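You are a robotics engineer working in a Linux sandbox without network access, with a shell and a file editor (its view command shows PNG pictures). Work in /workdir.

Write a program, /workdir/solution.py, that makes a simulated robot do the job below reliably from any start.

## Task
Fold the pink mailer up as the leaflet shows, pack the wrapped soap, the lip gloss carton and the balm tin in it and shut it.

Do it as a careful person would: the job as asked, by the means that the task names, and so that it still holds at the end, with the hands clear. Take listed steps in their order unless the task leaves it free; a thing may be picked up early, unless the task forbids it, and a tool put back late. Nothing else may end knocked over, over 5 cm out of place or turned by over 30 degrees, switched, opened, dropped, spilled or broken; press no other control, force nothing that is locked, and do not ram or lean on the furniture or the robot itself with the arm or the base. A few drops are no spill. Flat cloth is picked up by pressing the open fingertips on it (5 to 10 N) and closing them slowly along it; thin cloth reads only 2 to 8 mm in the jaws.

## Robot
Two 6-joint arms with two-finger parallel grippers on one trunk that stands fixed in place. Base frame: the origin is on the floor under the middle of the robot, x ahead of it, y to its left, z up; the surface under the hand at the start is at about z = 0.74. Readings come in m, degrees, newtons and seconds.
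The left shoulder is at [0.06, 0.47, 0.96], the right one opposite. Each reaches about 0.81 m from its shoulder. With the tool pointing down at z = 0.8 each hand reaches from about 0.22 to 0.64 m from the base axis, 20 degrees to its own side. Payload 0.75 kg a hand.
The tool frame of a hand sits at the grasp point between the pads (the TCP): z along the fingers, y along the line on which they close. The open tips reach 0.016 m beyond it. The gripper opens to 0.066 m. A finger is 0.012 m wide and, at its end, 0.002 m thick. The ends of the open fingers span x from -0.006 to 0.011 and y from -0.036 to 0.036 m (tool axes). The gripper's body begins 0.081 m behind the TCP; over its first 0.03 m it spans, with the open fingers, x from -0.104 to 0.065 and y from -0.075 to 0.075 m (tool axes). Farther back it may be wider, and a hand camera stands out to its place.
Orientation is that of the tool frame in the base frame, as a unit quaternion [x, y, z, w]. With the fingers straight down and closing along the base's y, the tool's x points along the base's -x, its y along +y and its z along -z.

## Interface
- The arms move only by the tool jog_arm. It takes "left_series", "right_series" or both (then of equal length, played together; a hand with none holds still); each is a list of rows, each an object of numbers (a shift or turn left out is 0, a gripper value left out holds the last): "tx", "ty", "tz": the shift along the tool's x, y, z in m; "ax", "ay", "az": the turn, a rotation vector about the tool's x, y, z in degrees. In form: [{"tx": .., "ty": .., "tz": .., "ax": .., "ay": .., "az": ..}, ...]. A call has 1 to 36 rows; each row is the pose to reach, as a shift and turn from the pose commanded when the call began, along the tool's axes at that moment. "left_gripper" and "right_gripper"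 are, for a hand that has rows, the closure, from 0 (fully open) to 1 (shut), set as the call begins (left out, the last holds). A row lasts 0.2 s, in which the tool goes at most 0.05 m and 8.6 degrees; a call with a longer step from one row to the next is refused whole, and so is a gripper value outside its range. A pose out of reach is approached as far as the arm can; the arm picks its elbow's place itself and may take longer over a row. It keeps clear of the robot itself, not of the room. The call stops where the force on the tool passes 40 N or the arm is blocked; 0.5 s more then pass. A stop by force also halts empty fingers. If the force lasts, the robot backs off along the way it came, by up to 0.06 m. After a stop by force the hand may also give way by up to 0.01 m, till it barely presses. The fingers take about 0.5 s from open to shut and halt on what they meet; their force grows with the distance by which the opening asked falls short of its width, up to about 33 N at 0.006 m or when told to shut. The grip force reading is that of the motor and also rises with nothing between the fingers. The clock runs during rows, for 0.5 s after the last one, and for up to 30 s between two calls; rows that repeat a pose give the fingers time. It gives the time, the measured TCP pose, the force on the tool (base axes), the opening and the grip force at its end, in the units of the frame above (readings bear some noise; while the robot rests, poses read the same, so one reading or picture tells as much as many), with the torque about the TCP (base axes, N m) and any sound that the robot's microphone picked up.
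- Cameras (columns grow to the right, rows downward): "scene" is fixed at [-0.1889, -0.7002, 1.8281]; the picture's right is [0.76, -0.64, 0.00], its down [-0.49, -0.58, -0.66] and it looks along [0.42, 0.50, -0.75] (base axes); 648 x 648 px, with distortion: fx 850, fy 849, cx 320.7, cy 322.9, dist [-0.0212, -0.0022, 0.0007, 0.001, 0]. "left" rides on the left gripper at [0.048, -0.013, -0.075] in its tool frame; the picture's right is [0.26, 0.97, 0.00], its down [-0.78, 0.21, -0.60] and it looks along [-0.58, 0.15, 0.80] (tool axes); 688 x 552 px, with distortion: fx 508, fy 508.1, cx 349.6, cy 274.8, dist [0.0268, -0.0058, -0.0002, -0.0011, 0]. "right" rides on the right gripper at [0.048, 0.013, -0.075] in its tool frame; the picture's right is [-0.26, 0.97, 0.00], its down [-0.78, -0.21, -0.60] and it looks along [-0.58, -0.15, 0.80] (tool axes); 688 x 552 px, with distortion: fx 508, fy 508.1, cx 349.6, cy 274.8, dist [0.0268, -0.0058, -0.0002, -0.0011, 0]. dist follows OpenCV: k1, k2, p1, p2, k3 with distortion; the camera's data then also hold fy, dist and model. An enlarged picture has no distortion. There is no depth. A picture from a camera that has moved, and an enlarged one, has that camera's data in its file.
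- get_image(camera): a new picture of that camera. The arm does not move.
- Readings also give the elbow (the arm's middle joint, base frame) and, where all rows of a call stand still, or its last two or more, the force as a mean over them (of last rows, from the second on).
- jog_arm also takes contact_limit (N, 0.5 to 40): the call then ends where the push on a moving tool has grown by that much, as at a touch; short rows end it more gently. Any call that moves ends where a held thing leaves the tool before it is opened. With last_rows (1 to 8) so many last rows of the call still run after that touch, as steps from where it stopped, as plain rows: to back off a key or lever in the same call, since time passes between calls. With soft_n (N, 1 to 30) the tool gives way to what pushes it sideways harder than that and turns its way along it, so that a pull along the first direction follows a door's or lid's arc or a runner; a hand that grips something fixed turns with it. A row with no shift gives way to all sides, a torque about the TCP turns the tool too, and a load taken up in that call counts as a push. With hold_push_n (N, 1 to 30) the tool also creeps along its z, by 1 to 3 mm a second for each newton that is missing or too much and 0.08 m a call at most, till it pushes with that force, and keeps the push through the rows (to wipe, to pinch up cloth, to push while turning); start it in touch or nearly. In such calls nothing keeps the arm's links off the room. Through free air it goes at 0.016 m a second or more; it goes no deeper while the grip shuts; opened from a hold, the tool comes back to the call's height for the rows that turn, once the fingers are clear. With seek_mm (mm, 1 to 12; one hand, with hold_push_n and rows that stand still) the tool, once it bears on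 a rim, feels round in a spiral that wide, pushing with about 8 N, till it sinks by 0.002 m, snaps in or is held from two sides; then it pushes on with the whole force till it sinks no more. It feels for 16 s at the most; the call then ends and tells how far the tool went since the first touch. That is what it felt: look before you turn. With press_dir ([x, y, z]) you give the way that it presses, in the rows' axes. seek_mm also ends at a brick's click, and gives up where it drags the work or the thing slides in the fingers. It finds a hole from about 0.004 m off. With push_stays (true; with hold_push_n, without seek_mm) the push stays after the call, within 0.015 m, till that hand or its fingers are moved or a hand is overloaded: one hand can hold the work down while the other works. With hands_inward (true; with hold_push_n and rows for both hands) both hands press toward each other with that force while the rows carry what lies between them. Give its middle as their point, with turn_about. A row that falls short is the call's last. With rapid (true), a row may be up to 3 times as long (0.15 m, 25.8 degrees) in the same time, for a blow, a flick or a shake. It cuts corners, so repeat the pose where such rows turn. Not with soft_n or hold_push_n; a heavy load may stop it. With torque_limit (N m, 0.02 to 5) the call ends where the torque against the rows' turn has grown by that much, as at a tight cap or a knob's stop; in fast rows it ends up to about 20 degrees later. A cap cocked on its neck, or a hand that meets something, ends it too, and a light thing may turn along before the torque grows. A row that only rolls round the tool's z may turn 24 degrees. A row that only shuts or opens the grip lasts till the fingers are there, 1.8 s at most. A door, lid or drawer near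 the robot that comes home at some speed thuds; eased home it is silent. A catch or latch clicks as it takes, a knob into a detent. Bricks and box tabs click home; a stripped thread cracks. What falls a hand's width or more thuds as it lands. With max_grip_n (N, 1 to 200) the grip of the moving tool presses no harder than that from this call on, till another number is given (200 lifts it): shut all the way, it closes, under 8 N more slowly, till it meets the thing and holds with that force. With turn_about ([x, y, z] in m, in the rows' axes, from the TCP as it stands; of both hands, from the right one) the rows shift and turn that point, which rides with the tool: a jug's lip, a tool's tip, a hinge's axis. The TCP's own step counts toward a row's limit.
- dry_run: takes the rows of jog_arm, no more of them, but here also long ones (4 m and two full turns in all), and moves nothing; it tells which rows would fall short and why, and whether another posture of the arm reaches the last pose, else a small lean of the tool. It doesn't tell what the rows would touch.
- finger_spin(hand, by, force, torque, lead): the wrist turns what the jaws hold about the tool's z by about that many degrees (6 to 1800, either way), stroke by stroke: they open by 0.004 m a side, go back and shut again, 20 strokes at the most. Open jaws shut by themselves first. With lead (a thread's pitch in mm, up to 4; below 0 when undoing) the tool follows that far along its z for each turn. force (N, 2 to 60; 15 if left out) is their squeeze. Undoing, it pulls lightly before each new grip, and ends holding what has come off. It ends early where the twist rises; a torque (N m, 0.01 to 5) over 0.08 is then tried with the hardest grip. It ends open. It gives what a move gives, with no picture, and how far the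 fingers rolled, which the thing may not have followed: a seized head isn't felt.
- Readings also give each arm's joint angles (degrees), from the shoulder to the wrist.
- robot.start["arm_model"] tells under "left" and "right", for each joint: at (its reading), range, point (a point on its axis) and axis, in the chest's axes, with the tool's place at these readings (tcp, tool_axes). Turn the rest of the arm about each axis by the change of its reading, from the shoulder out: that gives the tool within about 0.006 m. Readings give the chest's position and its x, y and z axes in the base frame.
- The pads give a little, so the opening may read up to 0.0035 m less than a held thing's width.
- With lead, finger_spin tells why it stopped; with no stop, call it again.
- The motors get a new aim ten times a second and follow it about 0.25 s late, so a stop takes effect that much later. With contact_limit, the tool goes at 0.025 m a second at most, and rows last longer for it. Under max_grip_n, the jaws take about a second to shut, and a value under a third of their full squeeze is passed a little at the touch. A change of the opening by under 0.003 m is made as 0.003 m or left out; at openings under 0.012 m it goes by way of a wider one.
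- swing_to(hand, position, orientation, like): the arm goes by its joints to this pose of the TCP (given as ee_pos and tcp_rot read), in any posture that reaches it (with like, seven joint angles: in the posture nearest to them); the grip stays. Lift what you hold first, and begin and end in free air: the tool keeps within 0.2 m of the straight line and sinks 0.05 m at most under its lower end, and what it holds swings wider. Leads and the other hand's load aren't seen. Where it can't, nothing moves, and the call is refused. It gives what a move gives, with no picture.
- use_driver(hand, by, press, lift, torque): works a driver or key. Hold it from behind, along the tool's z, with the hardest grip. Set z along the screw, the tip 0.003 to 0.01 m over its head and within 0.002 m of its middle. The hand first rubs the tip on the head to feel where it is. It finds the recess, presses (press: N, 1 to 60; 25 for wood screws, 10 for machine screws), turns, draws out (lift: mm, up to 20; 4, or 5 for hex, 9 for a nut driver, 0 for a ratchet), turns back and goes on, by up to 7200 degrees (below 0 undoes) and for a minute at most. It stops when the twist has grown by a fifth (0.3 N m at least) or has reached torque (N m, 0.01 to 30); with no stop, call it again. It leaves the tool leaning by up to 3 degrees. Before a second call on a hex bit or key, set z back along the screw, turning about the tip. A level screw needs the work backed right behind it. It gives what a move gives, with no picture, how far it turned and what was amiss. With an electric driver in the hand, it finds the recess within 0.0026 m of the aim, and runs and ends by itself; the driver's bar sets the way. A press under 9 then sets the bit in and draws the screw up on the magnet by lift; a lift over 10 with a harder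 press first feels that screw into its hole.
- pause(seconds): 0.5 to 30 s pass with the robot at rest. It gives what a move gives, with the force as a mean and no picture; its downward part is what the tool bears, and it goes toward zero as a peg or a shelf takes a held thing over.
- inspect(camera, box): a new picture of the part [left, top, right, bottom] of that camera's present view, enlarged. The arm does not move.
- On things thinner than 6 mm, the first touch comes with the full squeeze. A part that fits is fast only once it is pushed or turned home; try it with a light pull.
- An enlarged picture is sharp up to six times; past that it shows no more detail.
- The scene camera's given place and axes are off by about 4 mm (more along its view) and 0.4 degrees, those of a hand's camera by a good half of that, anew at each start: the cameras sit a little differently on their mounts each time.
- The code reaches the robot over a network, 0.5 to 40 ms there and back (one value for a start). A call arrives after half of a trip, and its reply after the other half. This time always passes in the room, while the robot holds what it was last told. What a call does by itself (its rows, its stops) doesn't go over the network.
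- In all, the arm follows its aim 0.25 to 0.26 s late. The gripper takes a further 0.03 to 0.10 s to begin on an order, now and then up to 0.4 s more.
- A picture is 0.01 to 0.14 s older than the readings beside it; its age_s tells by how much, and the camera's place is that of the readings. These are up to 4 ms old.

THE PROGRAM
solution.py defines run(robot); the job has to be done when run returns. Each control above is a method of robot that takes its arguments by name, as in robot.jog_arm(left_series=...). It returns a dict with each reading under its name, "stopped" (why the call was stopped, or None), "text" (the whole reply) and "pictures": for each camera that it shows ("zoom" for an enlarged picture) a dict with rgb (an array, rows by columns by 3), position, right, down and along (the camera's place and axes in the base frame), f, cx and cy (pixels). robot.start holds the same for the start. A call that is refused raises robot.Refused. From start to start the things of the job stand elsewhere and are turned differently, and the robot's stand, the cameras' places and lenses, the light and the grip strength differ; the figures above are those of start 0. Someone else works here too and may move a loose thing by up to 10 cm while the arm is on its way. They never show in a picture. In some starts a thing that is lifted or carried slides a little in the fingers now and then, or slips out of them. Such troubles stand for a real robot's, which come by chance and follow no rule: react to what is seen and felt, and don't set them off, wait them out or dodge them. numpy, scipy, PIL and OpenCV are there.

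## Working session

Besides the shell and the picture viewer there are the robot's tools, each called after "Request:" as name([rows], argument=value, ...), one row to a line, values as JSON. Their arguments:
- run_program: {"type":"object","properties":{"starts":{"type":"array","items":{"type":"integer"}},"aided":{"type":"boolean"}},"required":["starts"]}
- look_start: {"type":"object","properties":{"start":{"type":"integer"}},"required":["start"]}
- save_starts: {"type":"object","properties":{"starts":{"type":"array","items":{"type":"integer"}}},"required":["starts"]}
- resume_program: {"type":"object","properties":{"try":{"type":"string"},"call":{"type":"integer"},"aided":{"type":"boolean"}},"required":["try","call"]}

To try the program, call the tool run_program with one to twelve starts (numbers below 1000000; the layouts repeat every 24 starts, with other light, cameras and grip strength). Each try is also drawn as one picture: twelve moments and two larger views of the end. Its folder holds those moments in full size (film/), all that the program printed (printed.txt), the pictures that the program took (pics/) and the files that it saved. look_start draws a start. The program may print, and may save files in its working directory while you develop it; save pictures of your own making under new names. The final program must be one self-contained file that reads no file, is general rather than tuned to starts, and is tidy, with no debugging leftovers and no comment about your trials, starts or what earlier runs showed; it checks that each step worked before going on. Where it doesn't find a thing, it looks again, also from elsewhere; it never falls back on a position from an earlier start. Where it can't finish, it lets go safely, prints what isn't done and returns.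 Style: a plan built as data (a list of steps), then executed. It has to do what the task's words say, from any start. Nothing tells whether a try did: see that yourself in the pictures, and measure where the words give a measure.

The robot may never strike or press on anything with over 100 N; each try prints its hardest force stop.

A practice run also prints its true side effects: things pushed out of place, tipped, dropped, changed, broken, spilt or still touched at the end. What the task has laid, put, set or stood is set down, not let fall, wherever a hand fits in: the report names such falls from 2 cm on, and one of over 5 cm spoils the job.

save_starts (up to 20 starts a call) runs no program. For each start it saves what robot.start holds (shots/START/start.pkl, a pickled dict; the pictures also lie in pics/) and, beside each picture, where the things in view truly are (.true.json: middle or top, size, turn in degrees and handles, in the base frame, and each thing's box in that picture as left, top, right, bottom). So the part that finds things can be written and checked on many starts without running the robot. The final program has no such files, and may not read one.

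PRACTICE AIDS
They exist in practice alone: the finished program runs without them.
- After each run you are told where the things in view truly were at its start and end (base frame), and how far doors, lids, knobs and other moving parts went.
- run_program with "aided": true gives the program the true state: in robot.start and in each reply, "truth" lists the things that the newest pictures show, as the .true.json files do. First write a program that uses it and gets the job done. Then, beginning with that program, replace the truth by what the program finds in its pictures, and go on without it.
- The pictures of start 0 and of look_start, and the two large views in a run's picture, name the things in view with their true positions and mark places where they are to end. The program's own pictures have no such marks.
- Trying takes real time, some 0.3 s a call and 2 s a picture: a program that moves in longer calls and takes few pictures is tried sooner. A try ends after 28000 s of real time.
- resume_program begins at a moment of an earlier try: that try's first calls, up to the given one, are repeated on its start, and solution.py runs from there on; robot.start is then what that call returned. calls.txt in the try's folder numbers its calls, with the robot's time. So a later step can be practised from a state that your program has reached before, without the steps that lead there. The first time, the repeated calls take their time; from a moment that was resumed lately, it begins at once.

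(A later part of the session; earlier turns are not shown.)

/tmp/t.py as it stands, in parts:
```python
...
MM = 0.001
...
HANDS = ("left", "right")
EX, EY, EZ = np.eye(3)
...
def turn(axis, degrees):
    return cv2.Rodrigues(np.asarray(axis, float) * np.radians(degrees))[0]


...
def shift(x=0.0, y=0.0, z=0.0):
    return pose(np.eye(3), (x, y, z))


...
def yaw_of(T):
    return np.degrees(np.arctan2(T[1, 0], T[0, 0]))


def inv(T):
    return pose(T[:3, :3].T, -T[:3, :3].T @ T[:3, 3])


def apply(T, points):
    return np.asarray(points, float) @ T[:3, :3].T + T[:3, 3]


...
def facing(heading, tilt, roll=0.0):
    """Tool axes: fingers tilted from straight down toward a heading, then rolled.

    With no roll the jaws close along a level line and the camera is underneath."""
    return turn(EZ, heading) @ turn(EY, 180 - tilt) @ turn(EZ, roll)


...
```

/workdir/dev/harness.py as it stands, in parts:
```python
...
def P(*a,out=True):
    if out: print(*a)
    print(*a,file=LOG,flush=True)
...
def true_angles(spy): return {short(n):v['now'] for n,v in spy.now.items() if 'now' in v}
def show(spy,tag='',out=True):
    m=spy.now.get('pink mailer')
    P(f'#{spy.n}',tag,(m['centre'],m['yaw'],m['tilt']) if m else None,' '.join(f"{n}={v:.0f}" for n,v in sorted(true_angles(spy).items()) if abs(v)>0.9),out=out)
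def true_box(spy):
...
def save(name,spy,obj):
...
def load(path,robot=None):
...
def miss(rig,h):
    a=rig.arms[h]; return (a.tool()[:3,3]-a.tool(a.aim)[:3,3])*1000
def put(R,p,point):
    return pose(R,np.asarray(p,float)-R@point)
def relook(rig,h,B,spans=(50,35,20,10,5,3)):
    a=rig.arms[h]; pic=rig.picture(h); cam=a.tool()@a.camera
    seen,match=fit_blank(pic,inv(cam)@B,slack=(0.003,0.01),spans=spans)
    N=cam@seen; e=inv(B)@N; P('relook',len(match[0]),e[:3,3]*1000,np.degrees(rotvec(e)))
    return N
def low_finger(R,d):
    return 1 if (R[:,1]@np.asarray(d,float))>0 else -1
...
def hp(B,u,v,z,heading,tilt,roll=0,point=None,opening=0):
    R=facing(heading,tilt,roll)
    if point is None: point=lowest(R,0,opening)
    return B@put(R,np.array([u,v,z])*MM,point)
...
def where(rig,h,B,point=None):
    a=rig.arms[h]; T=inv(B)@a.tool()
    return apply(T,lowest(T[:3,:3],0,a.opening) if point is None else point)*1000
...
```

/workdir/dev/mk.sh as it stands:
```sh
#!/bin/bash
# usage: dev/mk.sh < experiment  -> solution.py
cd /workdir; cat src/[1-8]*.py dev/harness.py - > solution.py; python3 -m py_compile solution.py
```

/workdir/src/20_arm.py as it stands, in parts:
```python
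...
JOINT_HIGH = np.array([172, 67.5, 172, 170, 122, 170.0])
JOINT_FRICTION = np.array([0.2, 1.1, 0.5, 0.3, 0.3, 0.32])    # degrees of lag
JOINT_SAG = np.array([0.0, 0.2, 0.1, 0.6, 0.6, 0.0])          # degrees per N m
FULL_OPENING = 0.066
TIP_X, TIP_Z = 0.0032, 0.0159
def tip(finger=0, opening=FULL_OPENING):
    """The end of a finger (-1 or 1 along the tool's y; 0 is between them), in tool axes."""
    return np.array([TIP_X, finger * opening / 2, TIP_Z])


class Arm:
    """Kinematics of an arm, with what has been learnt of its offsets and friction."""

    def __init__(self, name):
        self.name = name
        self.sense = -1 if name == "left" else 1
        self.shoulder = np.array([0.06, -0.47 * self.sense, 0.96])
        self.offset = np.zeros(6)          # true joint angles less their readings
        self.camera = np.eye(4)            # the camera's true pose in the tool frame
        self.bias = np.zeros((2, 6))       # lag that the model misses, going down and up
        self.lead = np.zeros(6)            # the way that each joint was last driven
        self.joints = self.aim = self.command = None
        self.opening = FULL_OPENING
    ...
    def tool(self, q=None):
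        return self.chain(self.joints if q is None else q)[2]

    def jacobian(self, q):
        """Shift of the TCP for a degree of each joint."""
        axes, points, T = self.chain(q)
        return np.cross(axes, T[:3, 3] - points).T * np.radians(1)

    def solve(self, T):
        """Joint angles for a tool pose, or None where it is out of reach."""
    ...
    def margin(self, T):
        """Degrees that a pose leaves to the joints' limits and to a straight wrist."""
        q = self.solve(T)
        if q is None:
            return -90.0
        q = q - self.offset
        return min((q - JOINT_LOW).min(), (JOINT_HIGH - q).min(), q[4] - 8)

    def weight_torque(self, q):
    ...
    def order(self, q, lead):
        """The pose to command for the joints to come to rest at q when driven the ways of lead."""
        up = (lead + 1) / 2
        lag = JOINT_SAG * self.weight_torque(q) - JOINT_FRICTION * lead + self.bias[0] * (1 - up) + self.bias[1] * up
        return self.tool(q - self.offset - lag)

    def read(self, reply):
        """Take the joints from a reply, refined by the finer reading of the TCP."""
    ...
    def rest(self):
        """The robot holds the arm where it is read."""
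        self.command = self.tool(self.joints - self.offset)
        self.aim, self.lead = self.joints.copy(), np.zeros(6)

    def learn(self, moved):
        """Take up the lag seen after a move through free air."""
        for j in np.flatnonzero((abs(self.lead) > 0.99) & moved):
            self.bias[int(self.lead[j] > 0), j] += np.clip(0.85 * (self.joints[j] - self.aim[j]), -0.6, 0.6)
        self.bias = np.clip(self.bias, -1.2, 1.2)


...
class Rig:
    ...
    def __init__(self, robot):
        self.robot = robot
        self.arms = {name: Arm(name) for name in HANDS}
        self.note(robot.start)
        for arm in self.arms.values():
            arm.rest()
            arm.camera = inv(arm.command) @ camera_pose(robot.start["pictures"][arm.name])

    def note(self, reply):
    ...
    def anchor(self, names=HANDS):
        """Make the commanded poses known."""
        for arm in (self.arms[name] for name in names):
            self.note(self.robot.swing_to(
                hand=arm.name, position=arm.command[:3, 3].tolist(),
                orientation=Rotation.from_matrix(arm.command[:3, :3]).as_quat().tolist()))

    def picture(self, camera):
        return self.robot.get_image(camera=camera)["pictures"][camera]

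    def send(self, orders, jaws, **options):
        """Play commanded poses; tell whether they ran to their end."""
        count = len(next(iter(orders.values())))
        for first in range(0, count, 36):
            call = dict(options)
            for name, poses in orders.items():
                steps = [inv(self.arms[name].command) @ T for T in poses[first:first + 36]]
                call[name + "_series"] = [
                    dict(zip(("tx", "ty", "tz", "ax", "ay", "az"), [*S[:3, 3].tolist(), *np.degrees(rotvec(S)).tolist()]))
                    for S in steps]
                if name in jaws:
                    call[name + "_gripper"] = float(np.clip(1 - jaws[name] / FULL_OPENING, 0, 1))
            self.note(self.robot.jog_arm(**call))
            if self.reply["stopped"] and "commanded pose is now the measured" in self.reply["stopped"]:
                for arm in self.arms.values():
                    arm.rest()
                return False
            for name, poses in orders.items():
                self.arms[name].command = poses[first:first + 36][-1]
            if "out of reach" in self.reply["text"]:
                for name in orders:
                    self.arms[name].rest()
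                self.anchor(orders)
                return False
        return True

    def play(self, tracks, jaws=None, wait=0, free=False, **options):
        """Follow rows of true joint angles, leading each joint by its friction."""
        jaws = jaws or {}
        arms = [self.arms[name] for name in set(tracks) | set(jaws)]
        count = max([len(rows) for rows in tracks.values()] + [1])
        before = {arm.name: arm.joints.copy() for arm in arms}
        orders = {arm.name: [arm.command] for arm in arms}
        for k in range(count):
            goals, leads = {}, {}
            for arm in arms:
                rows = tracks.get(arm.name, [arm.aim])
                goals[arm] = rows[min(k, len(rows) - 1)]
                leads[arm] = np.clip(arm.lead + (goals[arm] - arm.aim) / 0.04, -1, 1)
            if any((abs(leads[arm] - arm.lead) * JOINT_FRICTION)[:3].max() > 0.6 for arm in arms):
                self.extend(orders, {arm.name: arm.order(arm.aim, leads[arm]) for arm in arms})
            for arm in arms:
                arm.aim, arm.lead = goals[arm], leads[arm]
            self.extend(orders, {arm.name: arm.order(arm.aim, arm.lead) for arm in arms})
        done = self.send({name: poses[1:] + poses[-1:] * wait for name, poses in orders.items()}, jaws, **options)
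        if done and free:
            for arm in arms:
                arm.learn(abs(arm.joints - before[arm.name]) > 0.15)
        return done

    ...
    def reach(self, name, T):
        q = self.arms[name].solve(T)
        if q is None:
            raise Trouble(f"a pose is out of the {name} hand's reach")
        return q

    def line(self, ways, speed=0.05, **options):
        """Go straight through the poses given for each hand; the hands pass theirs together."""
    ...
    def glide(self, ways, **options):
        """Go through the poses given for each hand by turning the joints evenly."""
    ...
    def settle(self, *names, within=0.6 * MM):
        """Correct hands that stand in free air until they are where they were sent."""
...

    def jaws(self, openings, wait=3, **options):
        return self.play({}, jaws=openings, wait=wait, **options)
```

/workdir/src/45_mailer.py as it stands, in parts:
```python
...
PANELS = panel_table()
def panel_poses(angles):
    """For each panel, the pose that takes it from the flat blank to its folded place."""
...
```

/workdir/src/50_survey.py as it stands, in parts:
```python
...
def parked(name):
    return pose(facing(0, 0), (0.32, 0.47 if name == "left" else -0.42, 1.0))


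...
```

```bash
cd /workdir; python3 - <<'E'
import re
p='src/20_arm.py'; s=open(p).read()
s=s.replace('''JOINT_FRICTION = np.array([0.2, 1.1, 0.5, 0.3, 0.3, 0.32])    # degrees of lag
JOINT_SAG = np.array([0.0, 0.2, 0.1, 0.6, 0.6, 0.0])          # degrees per N m
''','''JOINT_FRICTION = np.array([0.15, 0.57, 0.4, 0.13, 0.25, 0.1])    # degrees of lag
JOINT_DRAG = np.array([0.0, 0.09, 0.0, 0.0, 0.0, 0.0])           # more lag, per N m of weight
JOINT_SAG = np.array([0.0, 0.215, 0.12, 0.4, 0.4, 0.0])          # degrees per N m of weight
JOINT_GIVE = np.array([0.4, 0.19, 0.15, 0.6, 0.6, 2.0])          # degrees per N m of push
''')
s=s.replace('''    """Kinematics of an arm, with what has been learnt of its offsets and friction."""
''','''    """Kinematics of an arm, with what has been learnt of its offsets and friction."""

    push = np.zeros(3)                     # the force that the fingertips are to press with
''')
s=s.replace('''        lag = JOINT_SAG * self.weight_torque(q) - JOINT_FRICTION * lead + self.bias[0] * (1 - up) + self.bias[1] * up
        return self.tool(q - self.offset - lag)
''','''        weight = self.weight_torque(q)
        lag = JOINT_SAG * weight - (JOINT_FRICTION + JOINT_DRAG * abs(weight)) * lead
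        lag += self.bias[0] * (1 - up) + self.bias[1] * up - JOINT_GIVE * np.degrees(self.jacobian(q).T @ self.push)
        return self.tool(q - self.offset - lag)
''')
s=s.replace('''        self.aim, self.lead = self.joints.copy(), np.zeros(6)

''','''        self.aim, self.lead, self.push = self.joints.copy(), np.zeros(6), np.zeros(3)

''')
s=s.replace('''self.bias[int(self.lead[j] > 0), j] += np.clip(0.85 * (self.joints[j] - self.aim[j]), -0.6, 0.6)
        self.bias = np.clip(self.bias, -1.2, 1.2)''','''self.bias[int(self.lead[j] > 0), j] += np.clip(0.85 * (self.joints[j] - self.aim[j]), -0.5, 0.5)
        self.bias = np.clip(self.bias, -0.8, 0.8)''')
s=s.replace('''                for arm in self.arms.values():
                    arm.rest()
                return False
''','''                self.recover(HANDS)
                return False
''')
s=s.replace('''                for name in orders:
                    self.arms[name].rest()
                self.anchor(orders)
                return False
        return True
''','''                self.recover(orders)
                return False
        return True

    def recover(self, names):
        """After a stop, take up from where the hands are."""
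        for arm in (self.arms[name] for name in names):
            arm.rest()
            arm.command = arm.order(arm.aim, arm.lead)
        self.anchor(names)
''')
s=s.replace('''            for arm in arms:
                arm.aim, arm.lead = goals[arm], leads[arm]
''','''            for arm in arms:
                arm.bias *= np.exp(-abs(goals[arm] - arm.aim) / 25)
                arm.aim, arm.lead = goals[arm], leads[arm]
''')
s=s.replace("if any((abs(leads[arm] - arm.lead) * JOINT_FRICTION)[:3].max() > 0.6 for arm in arms):","if any(abs(leads[arm] - arm.lead)[1:3].max() > 1 for arm in arms):")
s=s.replace('''    def jaws(self''','''    def press(self, forces):
        """Have hands that touch something press down on it from where they are."""
        orders = {}
        for name, force in forces.items():
            arm = self.arms[name]
            first, start = arm.push, arm.tool(arm.aim)
            start[2, 3] = arm.tool()[2, 3]
            arm.aim, orders[name] = self.reach(name, start), []
            for share in (0.25, 0.5, 0.75, 1, 1):
                arm.push = first * (1 - share) - EZ * force * share
                orders[name].append(arm.order(arm.aim, arm.lead))
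        return self.send(orders, {})

    def jaws(self''')
open(p,'w').write(s)
E
cat >> dev/harness.py <<'E'
def fingers(rig,h,B):
    a=rig.arms[h]; T=inv(B)@a.tool(); return [apply(T,tip(s,a.opening))*1000 for s in(-1,1)]
def best_roll(rig,h,make,rolls=(90,-90)):
    a=rig.arms[h]
    def sc(r):
        Ts=make(r); Ts=[Ts] if isinstance(Ts,np.ndarray) else Ts
        m=min(a.margin(T) for T in Ts); return min(m,25)-(0.01*abs(a.solve(Ts[0])[5]) if m>-90 else 0)
    return max(rolls,key=sc)
def pinch2(spy,rig,B,edge,out,name,press=12,force=5,gap=4,pre=-2.0,angles=(10,20,30),h='left',speed=0.03,verbose=True,look=True):
    L=rig.arms[h]; d=np.array([np.cos(np.radians(out)),np.sin(np.radians(out)),0]); edge=np.array([*edge,0])*MM; gap*=MM
    def Hr(roll,a,z,op):
        R=facing(out,a,roll); return B@put(R,edge+d*(gap-0.066)+(0,0,z),tip(low_finger(R,-d),op))
    roll=best_roll(rig,h,lambda r:[Hr(r,0,0,.066),Hr(r,angles[-1],0,.066)])
    H=lambda *a:Hr(roll,*a)
    def tips():
        T=inv(B)@L.tool(); s=low_finger(T[:3,:3],-d)
        return [np.array([(p-edge)@d,p[2]])*1000 for p in (apply(T,tip(s,L.opening)),apply(T,tip(-s,L.opening)))]
    def st(a):
        if verbose: P(a,*tips(),rig.reply[h+'_ft_force'][2],L.opening,rig.reply[h+'_grasp_force'],true_angles(spy).get(name),spy.now['pink mailer']['centre'][:2])
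    rig.glide({h:H(pre,0.04,0.066)},jaws={h:0.066})
    if look: B=relook(rig,h,B)
    rig.line({h:H(pre,0.008,0.066)},free=True); rig.settle(h)
    if look: B=relook(rig,h,B,(10,5,3))
    rig.line({h:H(pre,0.001,0.066)},speed=0.012); z=tips()[0][1]*MM; rig.press({h:press}); st('down')
    op=0.066-gap-0.001
    rig.line({h:H(pre,z,op)},speed=0.012,jaws={h:0},wait=2,max_grip_n=force); st('pinch')
    for a in angles:
        rig.line({h:H(a,z,op)},speed=speed); st(a)
        if rig.reply[h+'_grasp_force']<0.8: break
    L.push=np.zeros(3)
    rig.line({h:H(a,z+0.002,0.066)},jaws={h:0.066},wait=1,max_grip_n=200)
    rig.line({h:H(a,0.06,0.066)}); show(spy,'up')
    return B
E
dev/mk.sh <<'E'
def run(robot):
    spy,rig=load('019_start9/ck_drag.pkl',robot); B=rig.B
    for a in rig.arms.values(): a.bias*=0
    rig.glide({'right':parked('right')})
    B=pinch2(spy,rig,B,(145,-86),0,'rfe')
    rig.picture('scene'); show(spy)
    rig.B=B; save('a',spy,rig)
    B=pinch2(spy,rig,B,(0,-111),-90,'fw',angles=(5,10,15,20,25,30),press=16,force=7)
    B=pinch2(spy,rig,B,(0,294),90,'tufl',angles=(5,10,15,20,25,30),press=16,force=7)
E
```

```text
(no output)
```

Request:
resume_program(try="019_start9", call=31, aided=true)

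```text
start 9: the program ran to its end; ended at 132 s after 45 calls; force stops 0; side effects: none; picture: runs/023_start9/film.png
truly, at the start (base frame, m): pink mailer middle [0.357, 0.155, 0.741], turned -78.0 degrees; wrapped soap middle [0.314, -0.269, 0.755], turned 53.0 degrees; pink mailer inside top [0.361, 0.156, 0.743], turned -78.0 degrees; lip gloss carton middle [0.381, -0.32, 0.755], turned 53.0 degrees; balm tin middle [0.445, -0.369, 0.754], turned 53.0 degrees; project board middle [0.381, -0.32, 0.743], turned 53.0 degrees; pink mailer right front ear middle [0.294, 0.023, 0.741], turned to -0.0 degrees (shut 90.0, open 0.0); pink mailer front wall middle [0.269, 0.136, 0.741], turned to 0.0 degrees (shut 90.0, open 0.0); pink mailer right outer wall middle [0.384, 0.033, 0.741], turned to -0.0 degrees (shut 90.0, open 0.0); pink mailer right wall top middle [0.391, -0.001, 0.741], turned to 0.0 degrees (shut 90.0, open 0.0); pink mailer right inner wall middle [0.398, -0.034, 0.741], turned to 0.0 degrees (shut 90.0, open 0.0); pink mailer right back ear middle [0.469, 0.061, 0.741], turned to 0.0 degrees (shut 90.0, open 0.0); pink mailer back wall middle [0.446, 0.174, 0.741], turned to -0.0 degrees (shut 90.0, open 0.0); pink mailer left front ear middle [0.245, 0.25, 0.741], turned to -0.0 degrees (shut 90.0, open 0.0); pink mailer left outer wall middle [0.331, 0.277, 0.741], turned to -0.0 degrees (shut 90.0, open 0.0); pink mailer left wall top middle [0.323, 0.312, 0.741], turned to 0.0 degrees (shut 90.0, open 0.0)
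truly, at the end (base frame, m): pink mailer middle [0.385, 0.203, 0.742], turned -51.0 degrees; wrapped soap middle [0.314, -0.269, 0.755], turned 53.0 degrees; pink mailer inside top [0.388, 0.206, 0.743], turned -51.0 degrees; lip gloss carton middle [0.381, -0.32, 0.755], turned 53.0 degrees; balm tin middle [0.445, -0.369, 0.754], turned 53.0 degrees; pink mailer tuck flap middle [0.589, 0.371, 0.742], turned to 0.7 degrees (shut 90.0, open 0.0); pink mailer lid middle [0.523, 0.317, 0.742], turned to 0.0 degrees (shut 90.0, open 0.0); pink mailer right lid wing middle [0.591, 0.236, 0.742], turned to 0.0 degrees (shut 90.0, open 0.0); pink mailer left lid wing middle [0.457, 0.399, 0.742], turned to 0.0 degrees (shut 90.0, open 0.0); pink mailer back wall middle [0.455, 0.261, 0.742], turned to -0.0 degrees (shut 90.0, open 0.0); pink mailer right back ear middle [0.527, 0.17, 0.742], turned to 0.0 degrees (shut 90.0, open 0.0); pink mailer left back ear middle [0.38, 0.35, 0.742], turned to 0.0 degrees (shut 90.0, open 0.0); project board middle [0.381, -0.32, 0.743], turned 53.0 degrees; pink mailer right outer wall middle [0.464, 0.107, 0.742], turned to 0.0 degrees (shut 90.0, open 0.0); pink mailer left outer wall middle [0.305, 0.3, 0.742], turned to 0.0 degrees (shut 90.0, open 0.0); pink mailer right wall top middle [0.486, 0.08, 0.742], turned to 0.1 degrees (shut 90.0, open 0.0)
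truly, parts that move: pink mailer right front ear turns from 90 (shut) to 0 (open) degrees: -0 at the start, -0 to 31 on the way, 9.7 at the end; pink mailer front wall turns from 90 (shut) to 0 (open) degrees: 0 at the start, 0 to 0.1 on the way, 0.1 at the end; pink mailer right outer wall turns from 90 (shut) to 0 (open) degrees: -0 at the start, -0 to -0 on the way, 0 at the end; pink mailer right wall top turns from 90 (shut) to 0 (open) degrees: 0 at the start, 0 to 0.1 on the way, 0.1 at the end; pink mailer right inner wall turns from 90 (shut) to 0 (open) degrees: 0 at the start, 0 to 0 on the way, -0 at the end; pink mailer right back ear turns from 90 (shut) to 0 (open) degrees: 0 at the start, 0 to 0 on the way, 0 at the end; pink mailer back wall turns from 90 (shut) to 0 (open) degrees: -0 at the start, -0 to -0 on the way, -0 at the end; pink mailer left front ear turns from 90 (shut) to 0 (open) degrees: -0 at the start, -0 to -0 on the way, 0 at the end
relook 40 [1.  0.5 0.9] [-0.1  0.6  0.2]
relook 36 [ 0.5 -0.2  0.7] [ 0.   0.2 -0.1]
down [-60.8   4. ] [4.2 2. ] 15.3 0.065 0.0 0.0 [0.383, 0.192]
pinch [-58.1   4.1] [-4.   2.4] -1.2 0.0541 0.3 0.2 [0.382, 0.195]
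10 [-59.3   4.3] [-7.5 13.1] 1.2 0.0525 3.8 11.4 [0.381, 0.197]
20 [-60.1   4.5] [-10.6  21.9] 0.3 0.0525 3.7 21.1 [0.381, 0.197]
30 [-60.9   4.9] [-15.8  30.4] -0.4 0.0518 9.3 31.0 [0.381, 0.198]
#48 up ([0.38, 0.2, 0.742], -51.0, 0) rfe=10
#49  ([0.38, 0.2, 0.742], -51.0, 0) rfe=10
CK a 49
relook 55 [ 6.1  1.6 -0.4] [ 0.5 -0.4 -0.8]
relook 28 [-2.7  0.4  3.6] [-0.  -0.3 -0. ]
down [-62.6   2.4] [3.3 0.2] 0.8 0.0659 0.3 -0.0 [0.38, 0.2]
pinch [-55.9   1.8] [-7.3  0.1] 1.9 0.0486 0.8 -0.0 [0.382, 0.202]
5 [-44.7   0.4] [-19.5   2.6] -3.4 0.0253 0.0 0.0 [0.383, 0.203]
#63 up ([0.385, 0.205, 0.742], -51.0, 0) rfe=10
relook 52 [-13.6   8.2  -4. ] [-0.3  0.6 -0.1]
relook 56 [ 0.   0.6 -1.8] [ 0.1 -0.5 -0.3]
down [-62.4   3.8] [3.4 1.2] 20.5 0.0659 0.4 None [0.386, 0.205]
pinch [-62.4   3.9] [-0.6  1.6] 2.6 0.0618 6.7 None [0.386, 0.205]
5 [-62.6   4.1] [-1.4  9. ] 3.1 0.0614 7.2 None [0.386, 0.205]
10 [-62.9   4.5] [-2.7 14.6] 4.8 0.0611 6.0 None [0.386, 0.204]
15 [-62.5   4.6] [-6.2 19.3] -0.3 0.0582 0.1 None [0.386, 0.204]
#76 up ([0.385, 0.203, 0.742], -51.0, 0)
```

```bash
cd /workdir; cat >> dev/harness.py <<'E'
def sp(B,u,v,z,heading,tilt,roll,opening=0.066):
    """lowest point of the lower finger at u,v,z"""
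    R=facing(heading,tilt,roll); f=1 if R[2,1]<0 else -1
    return B@put(R,np.array([u,v,z])*MM,tip(f,opening)+(0,f*0.0025*(tilt>5),0))
def spw(rig,h,B):
    a=rig.arms[h]; T=inv(B)@a.tool(); f=1 if T[2,1]<0 else -1
    return apply(T,tip(f,a.opening)+(0,f*0.0025,0))*1000
def F(rig,h,B): return B[:3,:3].T@np.array(rig.reply[h+'_ft_force'])
def boxnow(spy,rig): return rig.C@true_box(spy)
def hold(rig,h,B,u,v,heading,tilt,roll,force,z=3):
    H=lambda z:hp(B,u,v,z,heading,tilt,roll)
    rig.glide({h:H(z+50)},jaws={h:0}); rig.line({h:H(z+6)},free=True); rig.line({h:H(z-4)},speed=0.02); rig.press({h:force})
def unhold(rig,h,up=0.06):
    a=rig.arms[h]; a.push=np.zeros(3); rig.line({h:shift(z=up)@a.tool(a.aim)})
E
dev/mk.sh <<'E'
def run(robot):
    spy,rig=load('023_start9/ck_a.pkl',robot); rig.picture('scene'); B=boxnow(spy,rig); P(B[:3,3]*1000,yaw_of(B),rig.B[:3,3]*1000)
    hold(rig,'left',B,-40,30,0,15,0,15); P('hold',where(rig,'left',B),F(rig,'left',B))
    h='right'
    def arc(t,r=50,u=50): 
        t=np.radians(t); return u,-59.5-r*np.cos(t)-1.5*np.sin(t),1.5+r*np.sin(t)-1.5*np.cos(t)-2*(t<1.6)
    roll=best_roll(rig,h,lambda r:[sp(B,135,-128,1.5,100,55,r),sp(B,*arc(170),100,50,r)]); P(roll,rig.arms[h].margin(sp(B,*arc(170),100,50,roll)))
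    S=lambda u,v,z,t=55:sp(B,u,v,z,100,t,roll)
    rig.glide({h:S(135,-130,50)},jaws={h:0.066}); rig.line({h:S(135,-130,2)},free=True); rig.settle(h)
    def st(tag): show(spy,f'{tag} {spw(rig,h,B)} {F(rig,h,B)} L{where(rig,"left",B)}')
    st('start'); rig.picture('right')
    for p in ((135,-98,2),(120,-104,5),(95,-108,6),(60,-109,8)):
        rig.line({h:S(*p)},speed=0.03); st(p)
    save('under',spy,rig)
    last=10
    for t in (30,60,90,120,150,165,175):
        rig.line({h:[S(*arc(a),55 if a<100 else 50) for a in np.linspace(last,t,4)[1:]]},speed=0.04); st(t); last=t
    for f in (5,10,15):
        rig.press({h:f}); st(f'press{f}')
    rig.picture('scene'); save('over',spy,rig)
    rig.arms[h].push=np.zeros(3)
    rig.line({h:[S(*arc(a),50) for a in (160,140,120,100,80,60)]+[S(50,-125,50,50)]},speed=0.04); st('rel')
    rig.picture('scene'); st('end')
E
```

```text
(no output)
```

Request:
resume_program(try="023_start9", call=49, aided=true)

```text
start 9: the program ran to its end; ended at 152 s after 31 calls; force stops 0; side effects: gift is still touched; picture: runs/024_start9/film.png
truly, at the start (base frame, m): pink mailer middle [0.357, 0.155, 0.741], turned -78.0 degrees; wrapped soap middle [0.314, -0.269, 0.755], turned 53.0 degrees; pink mailer inside top [0.361, 0.156, 0.743], turned -78.0 degrees; lip gloss carton middle [0.381, -0.32, 0.755], turned 53.0 degrees; balm tin middle [0.445, -0.369, 0.754], turned 53.0 degrees; project board middle [0.381, -0.32, 0.743], turned 53.0 degrees; pink mailer right front ear middle [0.294, 0.023, 0.741], turned to -0.0 degrees (shut 90.0, open 0.0); pink mailer front wall middle [0.269, 0.136, 0.741], turned to 0.0 degrees (shut 90.0, open 0.0); pink mailer right outer wall middle [0.384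, 0.033, 0.741], turned to -0.0 degrees (shut 90.0, open 0.0); pink mailer right wall top middle [0.391, -0.001, 0.741], turned to 0.0 degrees (shut 90.0, open 0.0); pink mailer right inner wall middle [0.398, -0.034, 0.741], turned to 0.0 degrees (shut 90.0, open 0.0); pink mailer right back ear middle [0.469, 0.061, 0.741], turned to 0.0 degrees (shut 90.0, open 0.0); pink mailer back wall middle [0.446, 0.174, 0.741], turned to -0.0 degrees (shut 90.0, open 0.0); pink mailer left front ear middle [0.245, 0.25, 0.741], turned to -0.0 degrees (shut 90.0, open 0.0); pink mailer left outer wall middle [0.331, 0.277, 0.741], turned to -0.0 degrees (shut 90.0, open 0.0); pink mailer left wall top middle [0.323, 0.312, 0.741], turned to 0.0 degrees (shut 90.0, open 0.0)
truly, at the end (base frame, m): pink mailer middle [0.384, 0.217, 0.741], turned -59.0 degrees; wrapped soap middle [0.314, -0.269, 0.755], turned 53.0 degrees; pink mailer inside top [0.387, 0.219, 0.743], turned -59.0 degrees; lip gloss carton middle [0.381, -0.32, 0.755], turned 53.0 degrees; balm tin middle [0.445, -0.369, 0.754], turned 53.0 degrees; pink mailer back wall middle [0.461, 0.265, 0.741], turned to 0.0 degrees (shut 90.0, open 0.0); pink mailer right front ear middle [0.374, 0.076, 0.762], turned to 12.0 degrees (shut 90.0, open 0.0); pink mailer left outer wall middle [0.319, 0.324, 0.742], turned to 0.0 degrees (shut 90.0, open 0.0); pink mailer front wall middle [0.311, 0.172, 0.758], turned to 30.9 degrees (shut 90.0, open 0.0); pink mailer left back ear middle [0.399, 0.363, 0.742], turned to 0.1 degrees (shut 90.0, open 0.0); pink mailer left wall top middle [0.3, 0.354, 0.742], turned to 0.1 degrees (shut 90.0, open 0.0); pink mailer left front ear middle [0.251, 0.272, 0.757], turned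 to 0.0 degrees (shut 90.0, open 0.0); pink mailer right outer wall middle [0.449, 0.111, 0.741], turned to -0.0 degrees (shut 90.0, open 0.0); pink mailer right back ear middle [0.521, 0.165, 0.742], turned to 0.0 degrees (shut 90.0, open 0.0); pink mailer lid middle [0.537, 0.311, 0.741], turned to -0.0 degrees (shut 90.0, open 0.0); pink mailer left inner wall middle [0.282, 0.383, 0.742], turned to -0.0 degrees (shut 90.0, open 0.0)
truly, parts that move: pink mailer right front ear turns from 90 (shut) to 0 (open) degrees: -0 at the start, -0 to 31 on the way, 12 at the end; pink mailer front wall turns from 90 (shut) to 0 (open) degrees: 0 at the start, 0 to 81.8 on the way, 30.9 at the end; pink mailer right outer wall turns from 90 (shut) to 0 (open) degrees: -0 at the start, -0 to 0.1 on the way, -0 at the end; pink mailer right wall top turns from 90 (shut) to 0 (open) degrees: 0 at the start, 0 to 0.1 on the way, 0.1 at the end; pink mailer right inner wall turns from 90 (shut) to 0 (open) degrees: 0 at the start, 0 to 0 on the way, -0 at the end; pink mailer right back ear turns from 90 (shut) to 0 (open) degrees: 0 at the start, 0 to 0 on the way, 0 at the end; pink mailer back wall turns from 90 (shut) to 0 (open) degrees: -0 at the start, -0 to -0 on the way, 0 at the end; pink mailer left front ear turns from 90 (shut) to 0 (open) degrees: -0 at the start, -0 to -0 on the way, 0 at the end
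[377.8 196.3 740.8] -51.434473195714965 [381.8 187.9 742.3]
hold [-40.1  30.4   3.4] [-4.4 -2.1 16.6]
90 3.7655848315756373
#61 start [ 134.4 -129.4    2. ] [ 4.6 -8.5  7. ] L[-40.   30.4   3.5] ([0.382, 0.199, 0.741], -51.0, 0) rfe=10
#63 (135, -98, 2) [ 135.7 -100.1    0.5] [  4.8 -12.3   6.8] L[-40.1  30.6   3.5] ([0.382, 0.199, 0.741], -51.0, 0) rfe=14
#64 (120, -104, 5) [ 122.4 -105.6    2.5] [ -3.4  13.1 -11.4] L[-40.1  30.6   3.5] ([0.382, 0.199, 0.741], -51.0, 0) fw=2 rfe=20
#65 (95, -108, 6) [ 101.5 -109.5    1.1] [  8.5 -10.5   5.9] L[-40.1  30.6   3.5] ([0.382, 0.199, 0.741], -51.0, 0) fw=7 rfe=16
#66 (60, -109, 8) [  80.4 -107.7    0.7] [ 14.7 -14.9   9.2] L[-42.7  34.7   3.3] ([0.381, 0.207, 0.741], -56.0, 0) fw=8 rfe=12
CK under 66
#67 30 [  66.9 -109.7    2.2] [  8.4 -10.4  -9. ] L[-43.7  36.2   3.4] ([0.38, 0.213, 0.741], -59.0, 0) fw=10 rfe=13
#68 60 [ 57.5 -94.2  20.5] [  7.7 -13.7   0.8] L[-43.7  36.9   3.6] ([0.381, 0.218, 0.742], -60.0, 0) fw=35 rfe=14
#69 90 [ 52.3 -65.7  43.8] [  5.6 -12.8   6.7] L[-43.2  37.2   3.5] ([0.384, 0.217, 0.741], -59.0, 0) fw=81 rfe=12
NOTE 70 ['right hand out of reach, approached as far as the arm can: row 1 (row 1: joint 6 at its end (1 is at the shoulder); short by 0.006 m and 1.0 degrees)']
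#71 120 [ 31.2 -67.   46.9] [-4.   6.1 -3.5] L[-43.1  37.    3.4] ([0.384, 0.217, 0.741], -59.0, 0) fw=37 rfe=12
#72 150 [ 37.2 -11.1  35.7] [  9.4 -16.4   5.8] L[-43.1  37.    3.4] ([0.384, 0.217, 0.741], -59.0, 0) fw=37 rfe=12
#73 165 [36.5 -4.5 25.1] [  9.9 -16.6   6.8] L[-43.1  37.    3.4] ([0.384, 0.217, 0.741], -59.0, 0) fw=37 rfe=12
#74 175 [37.3 -3.4 16.9] [  8.9 -15.6   7.7] L[-43.   37.    3.4] ([0.384, 0.217, 0.741], -59.0, 0) fw=37 rfe=12
#75 press5 [38.6 -4.7 13.8] [-3.7  6.1  0.4] L[-43.   37.    3.4] ([0.384, 0.217, 0.741], -59.0, 0) fw=36 rfe=12
#76 press10 [40.  -7.8  6.2] [ 4.  -6.7  5.7] L[-43.   37.    3.4] ([0.384, 0.217, 0.741], -59.0, 0) fw=29 rfe=12
#77 press15 [40.  -7.5  2.9] [ 4.2 -9.  12.3] L[-42.9  37.1   3.4] ([0.384, 0.217, 0.741], -59.0, 0) fw=26 rfe=12
CK over 78
#79 rel [  34.5 -129.9   48.6] [-6.2 12.4 -9.4] L[-42.9  36.9   3.4] ([0.384, 0.217, 0.741], -59.0, 0) fw=31 rfe=12
#80 end [  34.5 -129.9   48.6] [-6.2 12.4 -9.4] L[-42.9  36.9   3.4] ([0.384, 0.217, 0.741], -59.0, 0) fw=31 rfe=12
```

```bash
cd /workdir; cat >> dev/harness.py <<'E'
def on_panel(B,name,angles,u,v,z=1.5):
    return B@panel_poses(angles)[name]@shift(u*MM,v*MM,z*MM)
def wallgrip(B,u,r,theta,roll,lean=0,dz=0):
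    """tips r mm from the front hinge on the wall at angle theta; lean tilts the hand within the wall's plane (toward +u when positive)"""
    R=facing(90,90,roll)            # fingers along +v, jaws vertical
    R=turn(EZ,lean)@R
    return shift(z=dz*MM)@B@panel_poses({'front wall':theta})['front wall']@put(R,np.array([u,-59.5-r,1.5])*MM,tip(0))
E
dev/mk.sh <<'E'
def run(robot):
    spy,rig=load('024_start9/ck_over.pkl',robot)
    unhold(rig,'right',0.09); rig.glide({'right':parked('right')}); unhold(rig,'left',0.1)
    rig.picture('scene'); B=boxnow(spy,rig); show(spy,'free'); h='left'; L=rig.arms[h]
    roll=best_roll(rig,h,lambda r:[wallgrip(B,-35,25,t,r) for t in(45,90,135)]); P(roll,[L.margin(wallgrip(B,-35,25,t,roll)) for t in(45,90,135)])
    G=lambda t,r=25,dz=0:wallgrip(B,-35,r,t,roll,0,dz)
    def st(tag): show(spy,f'{tag} {miss(rig,h)} {L.opening} {rig.reply[h+"_grasp_force"]}')
    rig.glide({h:G(45,100)},jaws={h:0.04}); rig.line({h:G(45,25)},free=True); st('at')
    rig.jaws({h:0}); st('grip'); t0=45
    def to(t,speed=0.08):
        nonlocal t0
        rig.line({h:[G(a,dz=-1) for a in np.linspace(t0,t,6)[1:]]},speed=speed); t0=t; st(t)
    def rest():
        nonlocal t0
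        a=true_angles(spy)['fw']; to(max(45,a-35)); rig.jaws({h:0.05}); st('REST'); t0=true_angles(spy)['fw']; to(max(t0,45)); rig.jaws({h:0})
    to(90); to(110); rest(); save('grip',spy,rig)
    to(110); rest(); to(110); rest()
    to(110); to(100); to(110); to(100); to(110); rest()
    to(130); rest(); to(130); rest()
    to(70); rig.jaws({h:0.05}); st('REST')
E
```

```text
(no output)
```

Request:
resume_program(try="024_start9", call=78, aided=true)

```text
start 9: the program crashed; ended at 151 s after 2 calls; force stops 1, the hardest at 40 N; side effects: gift is still touched; picture: runs/025_start9/film.png
truly, at the start (base frame, m): pink mailer middle [0.357, 0.155, 0.741], turned -78.0 degrees; wrapped soap middle [0.314, -0.269, 0.755], turned 53.0 degrees; pink mailer inside top [0.361, 0.156, 0.743], turned -78.0 degrees; lip gloss carton middle [0.381, -0.32, 0.755], turned 53.0 degrees; balm tin middle [0.445, -0.369, 0.754], turned 53.0 degrees; project board middle [0.381, -0.32, 0.743], turned 53.0 degrees; pink mailer right front ear middle [0.294, 0.023, 0.741], turned to -0.0 degrees (shut 90.0, open 0.0); pink mailer front wall middle [0.269, 0.136, 0.741], turned to 0.0 degrees (shut 90.0, open 0.0); pink mailer right outer wall middle [0.384, 0.033, 0.741], turned to -0.0 degrees (shut 90.0, open 0.0); pink mailer right wall top middle [0.391, -0.001, 0.741], turned to 0.0 degrees (shut 90.0, open 0.0); pink mailer right inner wall middle [0.398, -0.034, 0.741], turned to 0.0 degrees (shut 90.0, open 0.0); pink mailer right back ear middle [0.469, 0.061, 0.741], turned to 0.0 degrees (shut 90.0, open 0.0); pink mailer back wall middle [0.446, 0.174, 0.741], turned to -0.0 degrees (shut 90.0, open 0.0); pink mailer left front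 ear middle [0.245, 0.25, 0.741], turned to -0.0 degrees (shut 90.0, open 0.0); pink mailer left outer wall middle [0.331, 0.277, 0.741], turned to -0.0 degrees (shut 90.0, open 0.0); pink mailer left wall top middle [0.323, 0.312, 0.741], turned to 0.0 degrees (shut 90.0, open 0.0)
truly, at the end (base frame, m): pink mailer middle [0.384, 0.217, 0.741], turned -59.0 degrees; wrapped soap middle [0.314, -0.269, 0.755], turned 53.0 degrees; lip gloss carton middle [0.381, -0.32, 0.755], turned 53.0 degrees; balm tin middle [0.445, -0.369, 0.754], turned 53.0 degrees; pink mailer back wall middle [0.461, 0.265, 0.741], turned to 0.0 degrees (shut 90.0, open 0.0); pink mailer left outer wall middle [0.319, 0.324, 0.742], turned to 0.0 degrees (shut 90.0, open 0.0); pink mailer right outer wall middle [0.449, 0.111, 0.741], turned to -0.0 degrees (shut 90.0, open 0.0); pink mailer front wall middle [0.311, 0.172, 0.758], turned to 30.9 degrees (shut 90.0, open 0.0); pink mailer right front ear middle [0.374, 0.076, 0.762], turned to 12.0 degrees (shut 90.0, open 0.0); pink mailer left wall top middle [0.3, 0.354, 0.742], turned to 0.1 degrees (shut 90.0, open 0.0); pink mailer right wall top middle [0.467, 0.081, 0.742], turned to 0.1 degrees (shut 90.0, open 0.0); pink mailer left front ear middle [0.251, 0.272, 0.757], turned to 0.0 degrees (shut 90.0, open 0.0); pink mailer right back ear middle [0.521, 0.165, 0.742], turned to 0.0 degrees (shut 90.0, open 0.0); pink mailer right inner wall middle [0.485, 0.052, 0.742], turned to -0.0 degrees (shut 90.0, open 0.0); pink mailer lid middle [0.537, 0.311, 0.741], turned to -0.0 degrees (shut 90.0, open 0.0); pink mailer left inner wall middle [0.282, 0.383, 0.742], turned to -0.0 degrees (shut 90.0, open 0.0)
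truly, parts that move: pink mailer right front ear turns from 90 (shut) to 0 (open) degrees: -0 at the start, -0 to 20.4 on the way, 12 at the end; pink mailer front wall turns from 90 (shut) to 0 (open) degrees: 0 at the start, 0 to 81.8 on the way, 30.9 at the end; pink mailer right outer wall turns from 90 (shut) to 0 (open) degrees: -0 at the start, -0 to 0.1 on the way, -0 at the end; pink mailer right wall top turns from 90 (shut) to 0 (open) degrees: 0 at the start, 0 to 0.1 on the way, 0.1 at the end; pink mailer right inner wall turns from 90 (shut) to 0 (open) degrees: 0 at the start, 0 to 0 on the way, -0 at the end; pink mailer right back ear turns from 90 (shut) to 0 (open) degrees: 0 at the start, 0 to 0 on the way, 0 at the end; pink mailer back wall turns from 90 (shut) to 0 (open) degrees: -0 at the start, -0 to -0 on the way, 0 at the end; pink mailer left front ear turns from 90 (shut) to 0 (open) degrees: -0 at the start, -0 to -0 on the way, 0 at the end
STOP 79 stopped in row 12 (right hand): the force on the tool passed its limit at 40 N (the readin
Traceback (most recent call last):
  File "solution.py", line 845, in run
    unhold(rig,'right',0.09); rig.glide({'right':parked('right')}); unhold(rig,'left',0.1)
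    ~~~~~~^^^^^^^^^^^^^^^^^^
  File "solution.py", line 835, in unhold
    a=rig.arms[h]; a.push=np.zeros(3); rig.line({h:shift(z=up)@a.tool(a.aim)})
                                       ~~~~~~~~^^^^^^^^^^^^^^^^^^^^^^^^^^^^^^^
  File "solution.py", line 319, in line
    return self.play(tracks, **options)
           ~~~~~~~~~^^^^^^^^^^^^^^^^^^^
  File "solution.py", line 286, in play
    done = self.send({name: poses[1:] + poses[-1:] * wait for name, poses in orders.items()}, jaws, **options)
  File "solution.py", line 251, in send
    self.recover(HANDS)
    ~~~~~~~~~~~~^^^^^^^
  File "solution.py", line 265, in recover
    self.anchor(names)
    ~~~~~~~~~~~^^^^^^^
  File "solution.py", line 230, in anchor
    self.note(self.robot.swing_to(
              ~~~~~~~~~~~~~~~~~~~^
  File "solution.py", line 700, in g
    r=f(**kw); s._take(r)
Refused: it found no way there; nothing moved
```

```bash
cd /workdir; python3 - <<'E'
p='src/20_arm.py'; s=open(p).read()
s=s.replace('''        self.anchor(names)
''','''        try:
            self.anchor(names)
        except self.robot.Refused:
            for name in names:
                self.arms[name].rest()
''')
open(p,'w').write(s)
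E
cat >> dev/harness.py <<'E'
def edgegrip(B,name,angles,along,r,roll,lean=0,dz=0):
    """tips r mm from the panel's crease, fingers pointing at the crease"""
    _,point,out,_=PANELS[name]
    R=turn(EZ,lean)@facing(np.degrees(np.arctan2(-out[1],-out[0])),90,roll)
    return shift(z=dz*MM)@B@panel_poses(angles)[name]@put(R,point+out*r*MM+abs(out[[1,0,2]])*along*MM,tip(0))
E
dev/mk.sh <<'E'
def run(robot):
    spy,rig=load('023_start9/ck_a.pkl',robot); rig.picture('scene'); B=boxnow(spy,rig); h='left'; L=rig.arms[h]
    B=pinch2(spy,rig,B,(144,-86),0,'rfe',angles=(15,30,40,50),press=12,force=6,look=False,gap=5)
    B=pinch2(spy,rig,B,(140,-86),0,'rfe',angles=(15,30,40,50),press=12,force=6,look=False,gap=8)
    rig.picture('scene'); B=boxnow(spy,rig); show(spy,'free')
    N='right front ear'
    roll=best_roll(rig,h,lambda r:[edgegrip(B,N,{N:t},-88,20,r) for t in(65,90,135)]); P(roll,[L.margin(edgegrip(B,N,{N:t},-88,20,roll)) for t in(45,65,90,135)])
    G=lambda t,r=20,dz=0:edgegrip(B,N,{N:t},-88,r,roll,0,dz)
    def st(tag): show(spy,f'{tag} {miss(rig,h)} {L.opening} {rig.reply[h+"_grasp_force"]}')
    t0=65
    rig.glide({h:G(t0,100)},jaws={h:0.066}); rig.line({h:G(t0,20)},free=True); st('at')
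    rig.jaws({h:0}); st('grip')
    def to(t,speed=0.08,say=True):
        nonlocal t0
        rig.line({h:[G(a,dz=-0.5) for a in np.linspace(t0,t,6)[1:]]},speed=speed); t0=t
        if say: st(t)
    def rest():
        nonlocal t0
        a=true_angles(spy)['rfe']; to(max(65,a-30),say=False); rig.jaws({h:0.066}); st('REST'); rig.jaws({h:0})
    to(110); rest(); save('grip',spy,rig)
    to(110); rest(); to(110); rest()
    to(110); to(95); to(110); to(95); to(110); rest()
    to(130); rest(); to(130); rest()
E
```

```text
(no output)
```

Request:
resume_program(try="023_start9", call=49, aided=true)

```text
start 9: the program crashed; ended at 158 s after 32 calls; force stops 0; side effects: none; picture: runs/026_start9/film.png
truly, at the start (base frame, m): pink mailer middle [0.357, 0.155, 0.741], turned -78.0 degrees; wrapped soap middle [0.314, -0.269, 0.755], turned 53.0 degrees; pink mailer inside top [0.361, 0.156, 0.743], turned -78.0 degrees; lip gloss carton middle [0.381, -0.32, 0.755], turned 53.0 degrees; balm tin middle [0.445, -0.369, 0.754], turned 53.0 degrees; project board middle [0.381, -0.32, 0.743], turned 53.0 degrees; pink mailer right front ear middle [0.294, 0.023, 0.741], turned to -0.0 degrees (shut 90.0, open 0.0); pink mailer front wall middle [0.269, 0.136, 0.741], turned to 0.0 degrees (shut 90.0, open 0.0); pink mailer right outer wall middle [0.384, 0.033, 0.741], turned to -0.0 degrees (shut 90.0, open 0.0); pink mailer right wall top middle [0.391, -0.001, 0.741], turned to 0.0 degrees (shut 90.0, open 0.0); pink mailer right inner wall middle [0.398, -0.034, 0.741], turned to 0.0 degrees (shut 90.0, open 0.0); pink mailer right back ear middle [0.469, 0.061, 0.741], turned to 0.0 degrees (shut 90.0, open 0.0); pink mailer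 back wall middle [0.446, 0.174, 0.741], turned to -0.0 degrees (shut 90.0, open 0.0); pink mailer left front ear middle [0.245, 0.25, 0.741], turned to -0.0 degrees (shut 90.0, open 0.0); pink mailer left outer wall middle [0.331, 0.277, 0.741], turned to -0.0 degrees (shut 90.0, open 0.0); pink mailer left wall top middle [0.323, 0.312, 0.741], turned to 0.0 degrees (shut 90.0, open 0.0)
truly, at the end (base frame, m): pink mailer middle [0.369, 0.205, 0.741], turned -53.0 degrees; wrapped soap middle [0.314, -0.269, 0.755], turned 53.0 degrees; pink mailer inside top [0.372, 0.207, 0.743], turned -53.0 degrees; lip gloss carton middle [0.381, -0.32, 0.755], turned 53.0 degrees; balm tin middle [0.445, -0.369, 0.754], turned 53.0 degrees; pink mailer right front ear middle [0.368, 0.059, 0.75], turned to 17.8 degrees (shut 90.0, open 0.0); pink mailer right outer wall middle [0.445, 0.105, 0.742], turned to 0.4 degrees (shut 90.0, open 0.0); pink mailer front wall middle [0.297, 0.15, 0.741], turned to -0.0 degrees (shut 90.0, open 0.0); pink mailer right wall top middle [0.466, 0.078, 0.742], turned to -0.0 degrees (shut 90.0, open 0.0); pink mailer right inner wall middle [0.487, 0.05, 0.742], turned to -0.0 degrees (shut 90.0, open 0.0); pink mailer right back ear middle [0.51, 0.167, 0.742], turned to 0.0 degrees (shut 90.0, open 0.0); pink mailer back wall middle [0.441, 0.26, 0.742], turned to 0.0 degrees (shut 90.0, open 0.0); pink mailer left front ear middle [0.227, 0.243, 0.742], turned to 1.3 degrees (shut 90.0, open 0.0); pink mailer left outer wall middle [0.293, 0.304, 0.742], turned to 0.3 degrees (shut 90.0, open 0.0); pink mailer right lid wing middle [0.576, 0.23, 0.742], turned to -0.0 degrees (shut 90.0, open 0.0); project board middle [0.381, -0.32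, 0.743], turned 53.0 degrees
truly, parts that move: pink mailer right front ear turns from 90 (shut) to 0 (open) degrees: -0 at the start, -0 to 54.7 on the way, 17.8 at the end; pink mailer front wall turns from 90 (shut) to 0 (open) degrees: 0 at the start, -4.1 to 0.7 on the way, -0 at the end; pink mailer right outer wall turns from 90 (shut) to 0 (open) degrees: -0 at the start, -0 to 0.5 on the way, 0.4 at the end; pink mailer right wall top turns from 90 (shut) to 0 (open) degrees: 0 at the start, 0 to 0.1 on the way, -0 at the end; pink mailer right inner wall turns from 90 (shut) to 0 (open) degrees: 0 at the start, 0 to 0 on the way, -0 at the end; pink mailer right back ear turns from 90 (shut) to 0 (open) degrees: 0 at the start, -0.1 to 0 on the way, 0 at the end; pink mailer back wall turns from 90 (shut) to 0 (open) degrees: -0 at the start, -0.8 to 0.2 on the way, 0 at the end; pink mailer left front ear turns from 90 (shut) to 0 (open) degrees: -0 at the start, -0 to 1.3 on the way, 1.3 at the end
down [-61.5   4.6] [4.  2.3] 15.5 0.0656 0.0 9.7 [0.38, 0.2]
pinch [-61.1   4.6] [1.  2.6] -0.1 0.0621 4.0 10.2 [0.38, 0.199]
15 [-57.8   5.4] [-8.  18.4] -0.7 0.0515 4.8 22.2 [0.378, 0.205]
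30 [-59.1   6.2] [-15.4  30.9] 0.2 0.0502 5.8 36.9 [0.377, 0.206]
40 [-61.7   7.3] [-23.1  37.4] 1.4 0.049 6.6 44.9 [0.376, 0.207]
50 [-62.4   7.7] [-29.5  43.9] 20.0 0.049 5.7 54.7 [0.375, 0.207]
#62 up ([0.374, 0.208, 0.78], -52.0, 6) fw=-4 rfe=23
NOTE 63 ['left hand out of reach, approached as far as the arm can: row 17 (row 17: joint 6 at its end (1 is at the shoulder); short by 0.006 m and 4.0 degrees)']
NOTE 65 ['left hand out of reach, approached as far as the arm can: row 2 (row 2: joint 6 at its end (1 is at the shoulder); short by 0.01 m and 5.0 degrees)']
down [-57.    4.6] [8.5 2.2] 11.1 0.0656 0.1 5.5 [0.373, 0.206]
pinch [-55.4   4.4] [-4.8  2.4] 0.5 0.0506 3.4 0.1 [0.373, 0.204]
15 [-56.2   5.4] [-7.6 17.9] -1.0 0.0502 4.3 16.9 [0.373, 0.204]
30 [-57.4   6.3] [-13.7  31. ] -0.6 0.0502 3.6 31.8 [0.373, 0.205]
40 [-60.6   7.1] [-21.9  37.7] 1.1 0.0493 5.7 40.1 [0.369, 0.205]
50 [-60.8   7.7] [-27.9  44. ] 23.9 0.049 5.4 49.6 [0.368, 0.205]
#80 up ([0.369, 0.205, 0.741], -53.0, 0) lfe=1 rfe=18
#81 free ([0.369, 0.205, 0.741], -53.0, 0) lfe=1 rfe=18
90 [-90.0, np.float64(1.7899571817306281), np.float64(26.435206259619967), np.float64(-7.1197942893428205)]
Traceback (most recent call last):
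  File "solution.py", line 862, in run
    rig.glide({h:G(t0,100)},jaws={h:0.066}); rig.line({h:G(t0,20)},free=True); st('at')
    ~~~~~~~~~^^^^^^^^^^^^^^^^^^^^^^^^^^^^^^
  File "solution.py", line 332, in glide
    to = {name: self.reach(name, way[min(k, len(way) - 1)]) for name, way in ways.items()}
                ~~~~~~~~~~^^^^^^^^^^^^^^^^^^^^^^^^^^^^^^^^^
  File "solution.py", line 308, in reach
    raise Trouble(f"a pose is out of the {name} hand's reach")
<run_path>.Trouble: a pose is out of the left hand's reach
```

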